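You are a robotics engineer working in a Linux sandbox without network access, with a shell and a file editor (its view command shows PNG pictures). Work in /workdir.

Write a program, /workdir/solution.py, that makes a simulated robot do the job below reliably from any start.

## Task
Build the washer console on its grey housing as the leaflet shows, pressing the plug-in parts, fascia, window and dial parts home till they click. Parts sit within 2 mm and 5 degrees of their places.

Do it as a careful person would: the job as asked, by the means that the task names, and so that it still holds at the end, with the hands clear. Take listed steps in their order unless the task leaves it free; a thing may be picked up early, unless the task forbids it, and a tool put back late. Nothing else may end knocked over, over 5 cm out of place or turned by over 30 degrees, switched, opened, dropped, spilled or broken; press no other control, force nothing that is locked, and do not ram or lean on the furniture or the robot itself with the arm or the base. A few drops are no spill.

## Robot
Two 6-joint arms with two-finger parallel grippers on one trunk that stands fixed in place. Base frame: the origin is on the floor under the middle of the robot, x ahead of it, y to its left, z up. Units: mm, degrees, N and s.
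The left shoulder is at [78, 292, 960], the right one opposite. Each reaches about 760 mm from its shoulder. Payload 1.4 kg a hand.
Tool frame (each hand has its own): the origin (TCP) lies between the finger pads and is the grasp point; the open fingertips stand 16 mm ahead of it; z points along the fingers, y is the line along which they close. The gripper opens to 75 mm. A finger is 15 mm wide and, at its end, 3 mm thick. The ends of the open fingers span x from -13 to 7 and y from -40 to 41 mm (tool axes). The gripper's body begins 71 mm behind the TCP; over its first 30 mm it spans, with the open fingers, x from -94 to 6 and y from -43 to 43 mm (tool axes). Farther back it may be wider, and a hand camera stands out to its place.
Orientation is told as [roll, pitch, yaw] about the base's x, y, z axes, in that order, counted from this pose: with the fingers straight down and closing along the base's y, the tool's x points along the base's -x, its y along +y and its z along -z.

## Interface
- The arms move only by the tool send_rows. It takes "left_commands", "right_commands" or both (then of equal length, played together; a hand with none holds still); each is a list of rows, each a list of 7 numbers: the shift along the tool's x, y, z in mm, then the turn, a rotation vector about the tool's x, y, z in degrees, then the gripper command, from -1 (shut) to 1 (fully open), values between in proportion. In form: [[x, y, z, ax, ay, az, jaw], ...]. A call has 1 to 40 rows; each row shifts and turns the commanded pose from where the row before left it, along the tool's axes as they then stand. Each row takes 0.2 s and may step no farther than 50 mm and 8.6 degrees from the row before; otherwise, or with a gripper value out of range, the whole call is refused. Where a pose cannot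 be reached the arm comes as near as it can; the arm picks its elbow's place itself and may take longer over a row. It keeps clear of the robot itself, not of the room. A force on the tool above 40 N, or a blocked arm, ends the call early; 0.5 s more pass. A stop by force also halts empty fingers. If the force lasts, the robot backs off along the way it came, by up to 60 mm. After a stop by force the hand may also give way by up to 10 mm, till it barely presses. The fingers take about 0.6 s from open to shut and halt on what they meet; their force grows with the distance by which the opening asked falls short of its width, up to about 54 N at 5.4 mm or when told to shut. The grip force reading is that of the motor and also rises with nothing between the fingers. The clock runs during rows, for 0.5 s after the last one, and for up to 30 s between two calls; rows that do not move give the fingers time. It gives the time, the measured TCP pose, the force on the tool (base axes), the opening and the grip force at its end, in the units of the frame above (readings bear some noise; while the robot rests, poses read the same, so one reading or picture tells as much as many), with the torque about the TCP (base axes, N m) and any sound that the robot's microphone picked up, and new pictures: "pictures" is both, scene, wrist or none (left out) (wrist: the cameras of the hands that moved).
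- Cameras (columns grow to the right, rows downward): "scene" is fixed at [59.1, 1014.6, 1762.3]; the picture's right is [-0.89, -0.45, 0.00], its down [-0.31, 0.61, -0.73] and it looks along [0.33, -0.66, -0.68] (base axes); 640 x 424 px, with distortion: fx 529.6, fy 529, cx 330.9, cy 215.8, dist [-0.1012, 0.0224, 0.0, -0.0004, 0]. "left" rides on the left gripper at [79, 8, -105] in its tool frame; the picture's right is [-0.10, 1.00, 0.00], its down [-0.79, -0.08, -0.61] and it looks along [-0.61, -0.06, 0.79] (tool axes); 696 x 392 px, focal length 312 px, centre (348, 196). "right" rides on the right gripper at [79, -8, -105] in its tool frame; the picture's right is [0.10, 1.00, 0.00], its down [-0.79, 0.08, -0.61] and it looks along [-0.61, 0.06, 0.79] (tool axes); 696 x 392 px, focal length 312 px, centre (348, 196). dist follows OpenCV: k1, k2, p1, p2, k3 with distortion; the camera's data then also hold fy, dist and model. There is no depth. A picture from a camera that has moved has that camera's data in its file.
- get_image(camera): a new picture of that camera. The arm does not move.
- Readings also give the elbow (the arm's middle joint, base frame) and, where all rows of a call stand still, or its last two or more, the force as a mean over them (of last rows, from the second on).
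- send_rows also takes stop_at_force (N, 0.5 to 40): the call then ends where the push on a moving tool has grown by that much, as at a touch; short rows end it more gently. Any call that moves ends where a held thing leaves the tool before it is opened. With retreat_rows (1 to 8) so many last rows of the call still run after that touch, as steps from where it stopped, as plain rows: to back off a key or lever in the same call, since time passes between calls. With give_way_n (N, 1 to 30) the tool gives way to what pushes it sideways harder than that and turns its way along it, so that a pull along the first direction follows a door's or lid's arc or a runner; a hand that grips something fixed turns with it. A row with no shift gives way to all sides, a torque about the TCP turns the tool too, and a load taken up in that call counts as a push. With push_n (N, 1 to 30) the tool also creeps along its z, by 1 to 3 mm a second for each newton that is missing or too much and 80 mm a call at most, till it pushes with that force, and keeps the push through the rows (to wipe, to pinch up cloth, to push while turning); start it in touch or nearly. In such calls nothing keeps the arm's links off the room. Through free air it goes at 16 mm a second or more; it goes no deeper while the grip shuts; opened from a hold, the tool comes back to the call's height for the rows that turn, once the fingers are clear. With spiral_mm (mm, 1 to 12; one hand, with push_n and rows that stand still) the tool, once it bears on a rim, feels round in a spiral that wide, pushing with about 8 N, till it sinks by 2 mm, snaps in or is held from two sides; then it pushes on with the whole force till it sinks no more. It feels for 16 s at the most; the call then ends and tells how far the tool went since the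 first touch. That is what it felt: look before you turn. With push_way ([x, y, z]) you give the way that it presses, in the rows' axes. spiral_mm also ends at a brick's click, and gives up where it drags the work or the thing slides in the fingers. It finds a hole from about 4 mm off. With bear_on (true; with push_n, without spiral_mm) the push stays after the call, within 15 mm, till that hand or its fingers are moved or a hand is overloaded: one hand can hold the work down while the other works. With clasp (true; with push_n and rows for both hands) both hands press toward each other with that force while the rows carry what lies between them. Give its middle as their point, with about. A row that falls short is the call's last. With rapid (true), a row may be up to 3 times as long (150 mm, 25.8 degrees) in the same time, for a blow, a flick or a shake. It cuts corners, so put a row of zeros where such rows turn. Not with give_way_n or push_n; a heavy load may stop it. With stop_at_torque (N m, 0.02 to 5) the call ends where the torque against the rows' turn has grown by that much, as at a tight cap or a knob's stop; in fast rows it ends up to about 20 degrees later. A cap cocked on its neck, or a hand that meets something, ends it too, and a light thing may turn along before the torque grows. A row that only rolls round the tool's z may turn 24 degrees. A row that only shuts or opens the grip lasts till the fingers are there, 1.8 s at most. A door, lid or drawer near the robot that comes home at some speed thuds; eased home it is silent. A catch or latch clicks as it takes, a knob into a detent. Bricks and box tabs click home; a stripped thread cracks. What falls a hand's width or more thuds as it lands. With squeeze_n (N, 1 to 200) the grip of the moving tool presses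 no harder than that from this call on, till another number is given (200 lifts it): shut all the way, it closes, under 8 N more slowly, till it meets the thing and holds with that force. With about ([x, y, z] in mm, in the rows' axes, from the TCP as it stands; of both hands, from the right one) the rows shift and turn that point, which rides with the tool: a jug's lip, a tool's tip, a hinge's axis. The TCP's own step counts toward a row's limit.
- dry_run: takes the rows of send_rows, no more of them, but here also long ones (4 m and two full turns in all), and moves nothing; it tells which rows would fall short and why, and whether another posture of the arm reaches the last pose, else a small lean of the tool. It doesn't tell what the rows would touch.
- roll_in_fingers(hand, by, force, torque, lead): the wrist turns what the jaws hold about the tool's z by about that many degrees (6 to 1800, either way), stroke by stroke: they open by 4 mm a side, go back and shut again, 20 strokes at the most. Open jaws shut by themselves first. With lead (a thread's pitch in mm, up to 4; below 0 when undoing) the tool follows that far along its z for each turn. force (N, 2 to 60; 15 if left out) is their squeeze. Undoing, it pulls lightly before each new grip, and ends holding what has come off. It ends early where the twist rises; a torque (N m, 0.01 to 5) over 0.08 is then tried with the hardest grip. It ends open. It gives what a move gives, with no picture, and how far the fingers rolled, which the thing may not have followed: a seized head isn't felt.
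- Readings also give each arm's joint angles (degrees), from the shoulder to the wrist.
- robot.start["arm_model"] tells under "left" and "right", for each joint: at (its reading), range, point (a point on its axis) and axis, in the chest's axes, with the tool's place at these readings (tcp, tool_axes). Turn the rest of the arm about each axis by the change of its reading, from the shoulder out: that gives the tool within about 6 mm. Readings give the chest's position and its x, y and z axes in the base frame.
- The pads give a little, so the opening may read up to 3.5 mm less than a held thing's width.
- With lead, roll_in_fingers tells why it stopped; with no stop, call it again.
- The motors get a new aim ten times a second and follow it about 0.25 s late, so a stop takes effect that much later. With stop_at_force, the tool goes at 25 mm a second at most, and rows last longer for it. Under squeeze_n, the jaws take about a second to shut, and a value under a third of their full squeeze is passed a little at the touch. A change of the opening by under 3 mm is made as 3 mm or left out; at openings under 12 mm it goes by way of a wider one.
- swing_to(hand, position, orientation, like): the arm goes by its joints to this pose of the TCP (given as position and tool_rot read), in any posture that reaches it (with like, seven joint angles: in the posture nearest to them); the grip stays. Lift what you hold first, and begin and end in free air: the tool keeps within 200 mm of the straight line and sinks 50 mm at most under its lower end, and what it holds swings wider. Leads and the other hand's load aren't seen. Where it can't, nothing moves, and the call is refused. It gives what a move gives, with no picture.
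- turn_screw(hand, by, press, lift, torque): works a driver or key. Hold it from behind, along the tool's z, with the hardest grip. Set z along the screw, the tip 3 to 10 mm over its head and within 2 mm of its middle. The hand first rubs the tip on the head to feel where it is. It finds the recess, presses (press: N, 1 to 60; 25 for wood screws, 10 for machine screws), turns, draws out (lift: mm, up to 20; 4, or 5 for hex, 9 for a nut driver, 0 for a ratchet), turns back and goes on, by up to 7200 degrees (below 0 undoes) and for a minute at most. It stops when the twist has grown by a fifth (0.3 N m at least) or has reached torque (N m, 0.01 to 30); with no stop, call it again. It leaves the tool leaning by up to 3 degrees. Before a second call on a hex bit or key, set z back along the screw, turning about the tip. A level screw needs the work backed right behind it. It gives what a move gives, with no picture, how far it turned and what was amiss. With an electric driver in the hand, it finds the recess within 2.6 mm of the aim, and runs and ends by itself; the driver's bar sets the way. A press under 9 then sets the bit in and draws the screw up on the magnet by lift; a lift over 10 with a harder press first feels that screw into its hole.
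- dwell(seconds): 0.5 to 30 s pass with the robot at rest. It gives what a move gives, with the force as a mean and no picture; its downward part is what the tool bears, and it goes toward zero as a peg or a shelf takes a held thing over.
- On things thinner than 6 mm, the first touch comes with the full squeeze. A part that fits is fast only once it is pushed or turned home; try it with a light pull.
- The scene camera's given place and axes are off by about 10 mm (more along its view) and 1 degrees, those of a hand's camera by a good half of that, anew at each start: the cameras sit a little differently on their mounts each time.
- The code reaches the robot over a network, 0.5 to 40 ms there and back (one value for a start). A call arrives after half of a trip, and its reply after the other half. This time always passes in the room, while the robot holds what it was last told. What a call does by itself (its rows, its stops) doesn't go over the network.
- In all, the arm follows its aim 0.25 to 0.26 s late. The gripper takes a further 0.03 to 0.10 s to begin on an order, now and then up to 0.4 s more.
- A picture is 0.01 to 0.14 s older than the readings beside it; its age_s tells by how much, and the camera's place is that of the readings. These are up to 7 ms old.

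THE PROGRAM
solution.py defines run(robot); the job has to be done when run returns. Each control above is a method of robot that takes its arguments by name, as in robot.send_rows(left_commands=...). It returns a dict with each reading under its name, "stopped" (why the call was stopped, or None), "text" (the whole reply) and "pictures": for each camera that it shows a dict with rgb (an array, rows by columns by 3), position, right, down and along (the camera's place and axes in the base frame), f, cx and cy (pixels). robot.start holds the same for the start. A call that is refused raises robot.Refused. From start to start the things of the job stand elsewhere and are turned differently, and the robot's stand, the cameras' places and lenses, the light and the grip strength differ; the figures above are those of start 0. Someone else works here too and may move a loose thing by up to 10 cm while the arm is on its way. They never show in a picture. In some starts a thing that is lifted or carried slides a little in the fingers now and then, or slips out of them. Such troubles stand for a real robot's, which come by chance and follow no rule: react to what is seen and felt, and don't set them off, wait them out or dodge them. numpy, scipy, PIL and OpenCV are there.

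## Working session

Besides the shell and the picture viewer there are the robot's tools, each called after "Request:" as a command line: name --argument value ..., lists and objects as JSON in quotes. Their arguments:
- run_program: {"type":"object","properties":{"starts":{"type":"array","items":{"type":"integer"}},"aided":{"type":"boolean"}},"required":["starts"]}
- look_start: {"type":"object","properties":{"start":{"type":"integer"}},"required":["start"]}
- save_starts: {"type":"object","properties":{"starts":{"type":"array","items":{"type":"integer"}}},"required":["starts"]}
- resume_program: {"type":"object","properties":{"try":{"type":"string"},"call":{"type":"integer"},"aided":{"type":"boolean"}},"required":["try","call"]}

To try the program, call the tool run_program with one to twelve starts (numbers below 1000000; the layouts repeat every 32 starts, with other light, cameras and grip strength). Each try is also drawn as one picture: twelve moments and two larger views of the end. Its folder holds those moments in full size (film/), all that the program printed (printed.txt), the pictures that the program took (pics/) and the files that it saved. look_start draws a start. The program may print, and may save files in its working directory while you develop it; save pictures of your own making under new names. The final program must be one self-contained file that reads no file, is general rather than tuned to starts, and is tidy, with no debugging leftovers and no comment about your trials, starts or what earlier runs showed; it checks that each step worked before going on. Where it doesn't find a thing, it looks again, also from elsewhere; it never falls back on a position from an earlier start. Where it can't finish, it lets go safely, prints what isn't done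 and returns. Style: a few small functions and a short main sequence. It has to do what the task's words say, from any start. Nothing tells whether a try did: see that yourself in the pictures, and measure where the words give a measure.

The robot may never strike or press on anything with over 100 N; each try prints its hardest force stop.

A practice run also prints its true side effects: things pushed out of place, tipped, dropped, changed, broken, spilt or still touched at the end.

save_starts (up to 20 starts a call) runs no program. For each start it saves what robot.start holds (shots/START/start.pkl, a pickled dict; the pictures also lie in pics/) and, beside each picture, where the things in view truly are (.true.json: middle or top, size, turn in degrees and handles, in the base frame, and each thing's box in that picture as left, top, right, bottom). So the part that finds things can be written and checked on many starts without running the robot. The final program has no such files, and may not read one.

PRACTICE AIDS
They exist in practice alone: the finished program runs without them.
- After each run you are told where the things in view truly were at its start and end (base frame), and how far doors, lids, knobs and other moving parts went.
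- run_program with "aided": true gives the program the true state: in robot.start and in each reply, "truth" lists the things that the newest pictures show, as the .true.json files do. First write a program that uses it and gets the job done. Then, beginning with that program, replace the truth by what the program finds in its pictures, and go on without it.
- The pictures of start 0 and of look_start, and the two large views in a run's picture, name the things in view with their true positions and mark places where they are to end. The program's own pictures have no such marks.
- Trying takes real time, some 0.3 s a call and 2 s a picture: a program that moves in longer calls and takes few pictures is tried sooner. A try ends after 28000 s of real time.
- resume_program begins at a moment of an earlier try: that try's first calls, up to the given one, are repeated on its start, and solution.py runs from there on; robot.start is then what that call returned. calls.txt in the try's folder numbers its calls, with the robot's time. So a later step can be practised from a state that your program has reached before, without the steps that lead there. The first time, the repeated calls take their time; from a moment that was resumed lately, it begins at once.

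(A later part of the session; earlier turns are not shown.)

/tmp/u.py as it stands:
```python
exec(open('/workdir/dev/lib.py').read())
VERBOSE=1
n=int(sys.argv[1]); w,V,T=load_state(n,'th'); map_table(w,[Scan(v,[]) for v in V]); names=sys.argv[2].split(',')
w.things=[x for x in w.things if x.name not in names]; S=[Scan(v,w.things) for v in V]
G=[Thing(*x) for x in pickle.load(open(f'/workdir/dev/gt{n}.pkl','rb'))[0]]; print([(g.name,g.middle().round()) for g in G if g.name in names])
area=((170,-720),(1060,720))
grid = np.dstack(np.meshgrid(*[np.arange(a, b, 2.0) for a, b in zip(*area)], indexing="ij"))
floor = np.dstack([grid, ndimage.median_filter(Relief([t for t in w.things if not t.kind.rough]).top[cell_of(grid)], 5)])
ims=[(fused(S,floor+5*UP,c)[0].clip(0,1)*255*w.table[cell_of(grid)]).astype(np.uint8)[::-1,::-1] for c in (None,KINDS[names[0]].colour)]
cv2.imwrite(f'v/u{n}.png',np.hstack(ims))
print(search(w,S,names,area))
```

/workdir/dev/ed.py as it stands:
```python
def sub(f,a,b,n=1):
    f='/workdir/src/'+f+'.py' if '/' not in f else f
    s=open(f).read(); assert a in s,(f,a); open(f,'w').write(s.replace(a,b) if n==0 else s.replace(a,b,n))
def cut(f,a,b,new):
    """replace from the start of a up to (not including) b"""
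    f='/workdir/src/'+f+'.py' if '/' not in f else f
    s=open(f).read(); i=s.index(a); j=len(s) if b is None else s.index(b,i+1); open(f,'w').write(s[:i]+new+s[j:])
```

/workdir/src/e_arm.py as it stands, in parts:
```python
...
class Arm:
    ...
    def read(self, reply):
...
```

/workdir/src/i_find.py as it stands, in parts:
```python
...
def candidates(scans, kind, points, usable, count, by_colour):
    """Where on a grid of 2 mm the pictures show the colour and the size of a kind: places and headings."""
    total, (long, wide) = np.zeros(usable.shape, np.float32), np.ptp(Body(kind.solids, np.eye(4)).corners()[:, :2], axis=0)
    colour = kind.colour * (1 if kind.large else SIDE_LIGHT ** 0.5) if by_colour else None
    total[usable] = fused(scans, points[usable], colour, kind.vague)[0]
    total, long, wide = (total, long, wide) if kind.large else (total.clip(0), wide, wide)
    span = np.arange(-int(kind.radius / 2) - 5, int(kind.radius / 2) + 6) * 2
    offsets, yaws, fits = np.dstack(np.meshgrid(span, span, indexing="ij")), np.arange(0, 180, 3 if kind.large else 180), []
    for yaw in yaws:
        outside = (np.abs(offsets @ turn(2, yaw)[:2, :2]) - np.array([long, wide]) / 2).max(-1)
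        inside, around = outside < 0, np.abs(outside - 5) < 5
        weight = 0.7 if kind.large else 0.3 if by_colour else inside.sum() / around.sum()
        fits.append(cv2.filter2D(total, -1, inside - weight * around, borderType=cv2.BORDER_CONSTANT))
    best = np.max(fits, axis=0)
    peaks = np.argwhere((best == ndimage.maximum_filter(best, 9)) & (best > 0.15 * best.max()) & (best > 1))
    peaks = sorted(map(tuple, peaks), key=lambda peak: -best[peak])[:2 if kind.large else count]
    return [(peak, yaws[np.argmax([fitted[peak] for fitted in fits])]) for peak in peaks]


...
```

```bash
cd /workdir; export OMP_NUM_THREADS=1 OPENBLAS_NUM_THREADS=1; cat > /tmp/e.py <<'E'
exec(open('/workdir/dev/ed.py').read())
sub('i_find',"    total, long, wide = (total, long, wide) if kind.large else (total.clip(0), wide, wide)\n","    total = total if kind.large else total.clip(0)\n")
sub('i_find',"np.arange(0, 180, 3 if kind.large else 180), []","np.arange(0, 180, 3 if kind.large else 20 if long > wide + 15 else 180), []")
E
python3 /tmp/e.py; (python3 /tmp/u.py 12 display,window > /tmp/a.txt 2>&1 & python3 /tmp/u.py 8 display,window > /tmp/b.txt 2>&1; wait); cat /tmp/a.txt /tmp/b.txt
```

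```text
[('display', array([354., 400., 746.])), ('window', array([ 496., -234.,  754.]))]
display 0.48 [0.83 0.53] [354. 400.] | 0.06 [0.19 0.17] [ 492. -234.] | 0.17 [0.32 0.35] [295. 634.] | 0.17 [0.32 0.36] [294. 634.] |
window 0.16 [0.55 0.22] [352. 400.] | 0.32 [0.27 0.61] [ 494. -233.] | 0.04 [0.09 0.12] [296. 631.] | 0.04 [0.12 0.12] [295. 633.] |
[]
[('display', array([386., 459., 746.])), ('window', array([ 458., -250.,  754.]))]
display 0.57 [0.82 0.62] [385. 460.] | 0.05 [0.55 0.08] [675. 464.] | 0.04 [0.49 0.07] [697. 463.] | 0.05 [0.56 0.07] [661. 465.] |
window 0.07 [0.64 0.09] [669. 463.] | 0.16 [0.53 0.23] [385. 460.] | 0.10 [0.59 0.13] [839. 465.] | 0.27 [0.31 0.48] [ 457. -249.] |
[]
```

```bash
cd /workdir; for r in 024 025 026 027 028 029; do echo == $r; grep -E "MOVE|=>|PRESS|hover |#" runs/$r*/printed.txt | grep -v CHECK | cut -c1-150 | sed 's/  */ /g' | awk '/MOVE/{printf "\n%s %s %s %s %s %s %s %s |",$2,$3,$4,$5,$6,$7,$8,$9; next} /=>/{gsub(/[\[\]=>]/,""); printf " (%.1f %.1f %.1f)",$1,$2,$3; next} /PRESS/{printf " %s",$2; next} /#/{ printf " #%s",$5$6}'; echo; done
```

```text
== 024
 #'stoppedin #sofar': #sofar': #sofar': #sofar': #sofar': #sofar': #sofar': #sofar': #sofar': #sofar': #sofar': #sofar': #sofar': #sofar': #sofar': #sofar': #sofar': #sofar': #sofar': #sofar': #sofar': #sofar': #sofar': #sofar': #sofar': #sofar': #sofar': #sofar': #sofar': #sofar': #'stoppedin
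== 025
 #'stoppedin #'stoppedin
== 026
 #'stoppedin #'stoppedin #'stoppedin #'stoppedin #'stoppedin
== 027

display left 24 True leans 23.0 5.0 [407.61 | (2.4 0.1 -0.8) #'snap'} True (0.1 0.0 0.1)
rotor right 25 False leans 23.0 47.0 [320. |
rotor left 14 True leans 18.0 20.0 [ | (-0.4 0.8 4.2) #'snap'} True (0.4 -0.0 -0.1)
light ring right 41 True leans 0.0 0.0 | (0.9 -0.9 2.8) (0.2 0.1 0.1)
red key left 14 True leans 5.0 5.0 | (-0.5 -0.1 1.6) (-0.1 -0.1 -0.1)
blue key right 14 True leans 10.0 10.0 | (0.8 0.5 -0.1) (0.4 -0.0 -0.0)
== 028

grey key left 14 True leans 1.0 0.0 | (-0.4 1.0 2.2) (-0.2 0.2 0.2)
grey key left 14 True leans 1.0 0.0 | (-0.6 0.4 1.4) (-0.1 0.1 0.2)
grey key left 14 True leans 30.0 30.0 | (-1.2 1.5 6.3) (0.0 -0.0 -0.1)
green key left 14 True leans 1.0 0.0 | (0.1 1.5 0.0) (0.1 0.3 0.4)
fascia right 60 True leans 15.0 15.0 [405.48 | (-0.3 2.1 9.3) False (-0.2 0.5 1.2)
window right 34 True leans 0.0 0.0 [407.24 | (0.8 -0.6 2.6) #'snap'} True (0.0 -0.2 0.1)
bezel right 45 True leans 19.0 20.0 [ | (-1.1 0.4 12.4) False (-0.1 0.3 0.2)
knob right 34 True leans 0.0 0.0 [ | (0.7 -0.2 3.1) False (0.1 0.2 0.3)
cap right 29 False leans 30.0 30.0 [ |
cap right 29 True leans 0.0 0.0 [ | (0.2 -2.2 2.6) #'snap,snap'} True (-0.1 0.2 0.3)
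== 029

grey key left 14 True leans 30.0 30.0 | (0.0 3.4 2.8) (0.0 0.0 0.3)
green key left 14 True leans 1.0 0.0 | (0.6 -0.4 2.2) (0.3 0.2 0.7)
fascia right 60 True leans 15.0 15.0 [406.35 | (-1.1 0.8 1.7) #'snap'} True (-0.9 0.7 0.4) (-0.3 0.3 0.3)
window right 34 True leans 0.0 0.0 [408.07 | (-0.7 -2.7 4.4) False (-0.6 -2.6 4.1) (-0.4 0.1 0.5)
bezel right 45 True leans 14.0 15.0 [ |
```

```bash
cd /workdir; grep -v "  obs" runs/029*/printed.txt | sed -n '/MOVE window/,$p' | cut -c1-220 | head -70; grep -n -i -E "block|stopp" runs/028*/calls.txt runs/029*/calls.txt | head; grep -h "#" runs/02[3-9]*/printed.txt | cut -c1-200 | sed 's/# [0-9]*//' | sort | uniq -c | sort -rn | head
```

```text
MOVE window right 34 True leans 0.0 0.0 [408.07 -43.5  773.9 ]
    grip 602 [ 0.32 -0.52  0.01] [-0.19 -0.09 -0.37] F [0.3 0.1 0.6] w 42.7
    ease 606 [1.54 2.9  3.08] [ 0.3  -0.51  0.14] F [1.3 0.4 0.5] w 42.7
    ease 607 [0.   0.5  0.89] [ 0.17 -0.18 -0.06] F [ 0.5  0.2 -0.7] w 42.7
    ease 609 [ 0.18  0.64 -0.  ] [-0.11 -0.37  0.19] F [-0.5  0.2  0.9] w 42.7
    grip 610 [0.5  0.25 0.09] [ 0.03  0.1  -0.15] F [-0.2 -0.4  0.2] w 33.2
in hand [ 0.8  -0.01 -0.27 -0.25 -0.41  0.13] w 33.2
watch (array([-239.83,   54.27,  110.17]), np.float64(29.999999999999993)) 1.0
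in hand [ 0.92 -0.   -0.33 -0.3   0.4   0.24]
    ease 627 [ 0.88 -0.9   1.64] [ 0.26  0.08 -0.37] F [ 0.3 -0.1 -0.1] w 33.2
    ease 628 [-0.88 -0.36 -0.27] [-0.34  0.17  0.11] F [-0.3  0.3  1.4] w 33.2
    ease 629 [-0.59 -1.07 -0.07] [-0.15  0.27  0.22] F [ 0.2  0.2 -0.2] w 33.2
hover [-0.65 -3.24  6.94 -0.35  0.4   0.39] in hand [ 1.13  0.07 -0.8  -0.37 -0.13  0.12]
CHECKPOINT hover window 631
   => [-0.68 -2.68  4.36  0.34 -1.7   0.39]
   truth [('display window', [406.0, -42.0, 782.0], -89.0, 0, [777.0, 786.0])]
CHECKPOINT in 634
    press 8 634 [-2.83  1.22  4.29] [-1.7  -0.36  0.39] F [0.4 0.6 3.8] w 33.2
    press 14 635 [-3.    1.2   3.09] [-1.    0.04  0.36] F [ 1.1  1.5 12. ] w 33.2
    press 19 636 [-3.82  1.47  2.21] [-0.21  0.24  0.39] F [-1.3 -0.7 16.4] w 33.2
PRESS False
   => [-0.61 -2.58  4.13 -0.5  -1.53  0.22]
   truth [('display window', [406.0, -42.0, 782.0], -89.0, 0, [777.0, 786.0])]
    grip 640 [ 0.83  1.29 -2.96] [0.39 0.   0.11] F [-0.8 -0.7 13.8] w 38.5
    ease 641 [ 0.95 -1.25 -9.47] [ 0.89  0.1  -0.12] F [-1.1 -0.1 10.5] w 38.3
   => [-0.4   0.05  0.49 -0.02 -0.12  0.02] support 0.1399879171106345
   truth [('display window', [406.0, -42.0, 782.0], -89.0, 0, [777.0, 786.0])]
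CHECKPOINT done window 644
MOVE bezel right 45 True leans 14.0 15.0 [ 410.41 -107.69  773.48]
    grip 645 [-5.42 -1.68  0.51] [-0.17  1.2  -0.73] F [-1.1  0.5  7.6] w 53.9
Traceback (most recent call last):
  File "<string>", line 4, in run
  File "<string>", line 18, in step
  File "<string>", line 7, in bring
  File "/workdir/src/h_work.py", line 12, in take
    travel(world, arm, raised(part.pose @ move.grasp, 30))
    ~~~~~~^^^^^^^^^^^^^^^^^^^^^^^^^^^^^^^^^^^^^^^^^^^^^^^^
  File "/workdir/src/f_plan.py", line 198, in travel
    travel(world, other, park_pose(other))
    ~~~~~~^^^^^^^^^^^^^^^^^^^^^^^^^^^^^^^^
  File "/workdir/src/f_plan.py", line 202, in travel
    raise Trouble(f"no clear way for the {arm.side} arm")
<run_path>.Trouble: no clear way for the left arm
     30     send_rows {'stops so far': 1}
      4     send_rows {'heard': 'snap'}
      3     send_rows {'stopped': 'stopped in row 3 (left hand): the arm was blocked (hand on something outside); the commanded pose is now the measured one'}
      1     send_rows {'stopped': 'stopped in row 5 (left hand): the arm was blocked (hand on something outside); the commanded pose is now the measured one'}
      1     send_rows {'stopped': 'stopped in row 4 (left hand): the arm was blocked (hand on something outside); the commanded pose is now the measured one'}
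      1     send_rows {'stopped': 'stopped in row 4 (left hand): the arm was blocked (hand on something outside); the commanded pose is now the measured one', 'stops so far': 1, 'stopped in row 4 (left ha
      1     send_rows {'stopped': 'stopped in row 2 (left hand): the arm was blocked (hand on something outside); the commanded pose is now the measured one'}
      1     send_rows {'stopped': 'stopped in row 10 (left hand): the arm was blocked; the commanded pose is now the measured one', 'heard': 'snap', 'stops so far': 1, 'stopped in row 10 (left hand)': 't
      1     send_rows {'stopped': 'stopped in row 1 (left hand): the arm was blocked (hand on something outside); the commanded pose is now the measured one'}
      1     send_rows {'stopped': 'stopped in row 1 (left hand): the arm was blocked (hand on something outside); the commanded pose is now the measured one', 'stops so far': 2, 'stopped in row 1 (left ha
```

```bash
cd /workdir; grep -E "^ *(63[5-9]|64[0-1])\b" runs/029*/calls.txt | cut -c1-400; grep -h -i -B1 -A3 "reach" runs/0{0,1,2}*/printed.txt | cut -c1-420 | head -30
```

```text
635 1132.0 s send_rows
636 1133.2 s send_rows
637 1133.9 s send_rows
638 1133.9 s get_image
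639 1133.9 s get_image
640 1136.0 s send_rows
641 1138.9 s send_rows
left_elbow: [308.2, 177.9, 1024.2]
left hand out of reach, approached as far as the arm can: row 2 (row 2: the arm can't take that pose from this posture; short by 10.0 mm and 0.0 degrees)
right_position: [363.9, -236.6, 953.0]
right_tool_rot: [0.2, 0.3, -0.2]
right_contact_force: [-0.8, -0.4, 0.3]
--
right_elbow: [309.0, -191.8, 1041.0]
right hand out of reach, approached as far as the arm can: row 3 (row 3: the arm can't take that pose from this posture; short by 30.0 mm and 0.0 degrees)
right joints allow a turn about the tool's z of: [10.0, 0.0]
chest position: [0.0, 0.1, 959.9]
chest axes: [[1.0, 0.0, 0.0], [0.0, 1.0, 0.0], [0.0, 0.0, 1.0]]
--
left go [408.5 -54.  804.6] [ 0.  0. 70.] err [-1.5  7.9  1.5] [ 1.000e-01 -1.000e-01 -1.432e+02] F [-1.4  1.2  0. ] w 75.0 t 76.8 
reach
--
left_elbow: [83.1, 290.9, 1223.9]
left hand out of reach, approached as far as the arm can: row 12 (row 12: the arm would meet the robot's body; short by 9.0 mm and 2.0 degrees)
right_position: [300.0, -399.5, 978.6]
right_tool_rot: [-0.1, 0.1, -0.1]
right_contact_force: [0.1, -0.9, 0.0]
--
right go [ 300 -400  980] [0. 0. 0.] err [-0.1  0.5 -2.4] [ 0.1  0.6 -0.2] F [ 0.9 -0.8  0.5] w 75.0 t 1.7 
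{'stopped': None, 'text': 'every row is in reach', 'every row is in reach': '', 'truth': [{'name': 'console housing', 'centre': [410.0, 0.0, 749.0], 'size': [294.0, 60.0, 18.0], 'yaw': -90.0, 'tilt': 0, 'foot_top_z': [740.0, 758.0]}, {'name': 'circuit board', 'centre': [315.0, 0.0, 763.0], 'size': [281.0, 47.0, 22.0], 'yaw': -90.0, 'tilt': 0, 'foot_top_z': [752.0, 774.0]}, {'name': 'key frame', 'centre': [540.0, 266.
dry relay 30 -20 left hand would fall short: row 12 (row 12: the arm would meet the robot's body; short by 8.0 mm and 2.0 degrees; no clear posture reaches the last pose from here; it does with the tool turned by [-12.0, 4.0, -7.0] degrees about the base axes)
dry cap 30 -20 left hand would fall short: row 6, 7, 8, 9, 10 (row 6: the arm would meet the robot's body; short by 3.0 mm and 4.0 degrees; no clear posture reaches the last pose from here)
dry cap 0 -100 left hand would fall short: row 6, 7, 8, 9, 10 (row 6: the arm would meet the robot's body; short by 1.0 mm and 7.0 degrees; no clear posture reaches the last pose from here)
dry cap 25 -100 left hand would fall short: row 9, 10, 11 (row 9: the arm would meet the robot's body; short by 3.0 mm and 7.0 degrees; no clear posture reaches the last pose from here; it does with the tool turned by [5.0, 27.0, -13.0] degrees about the base axes)
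skip cap 0 70
skip cap 25 70
skip buzz 0 -30
```

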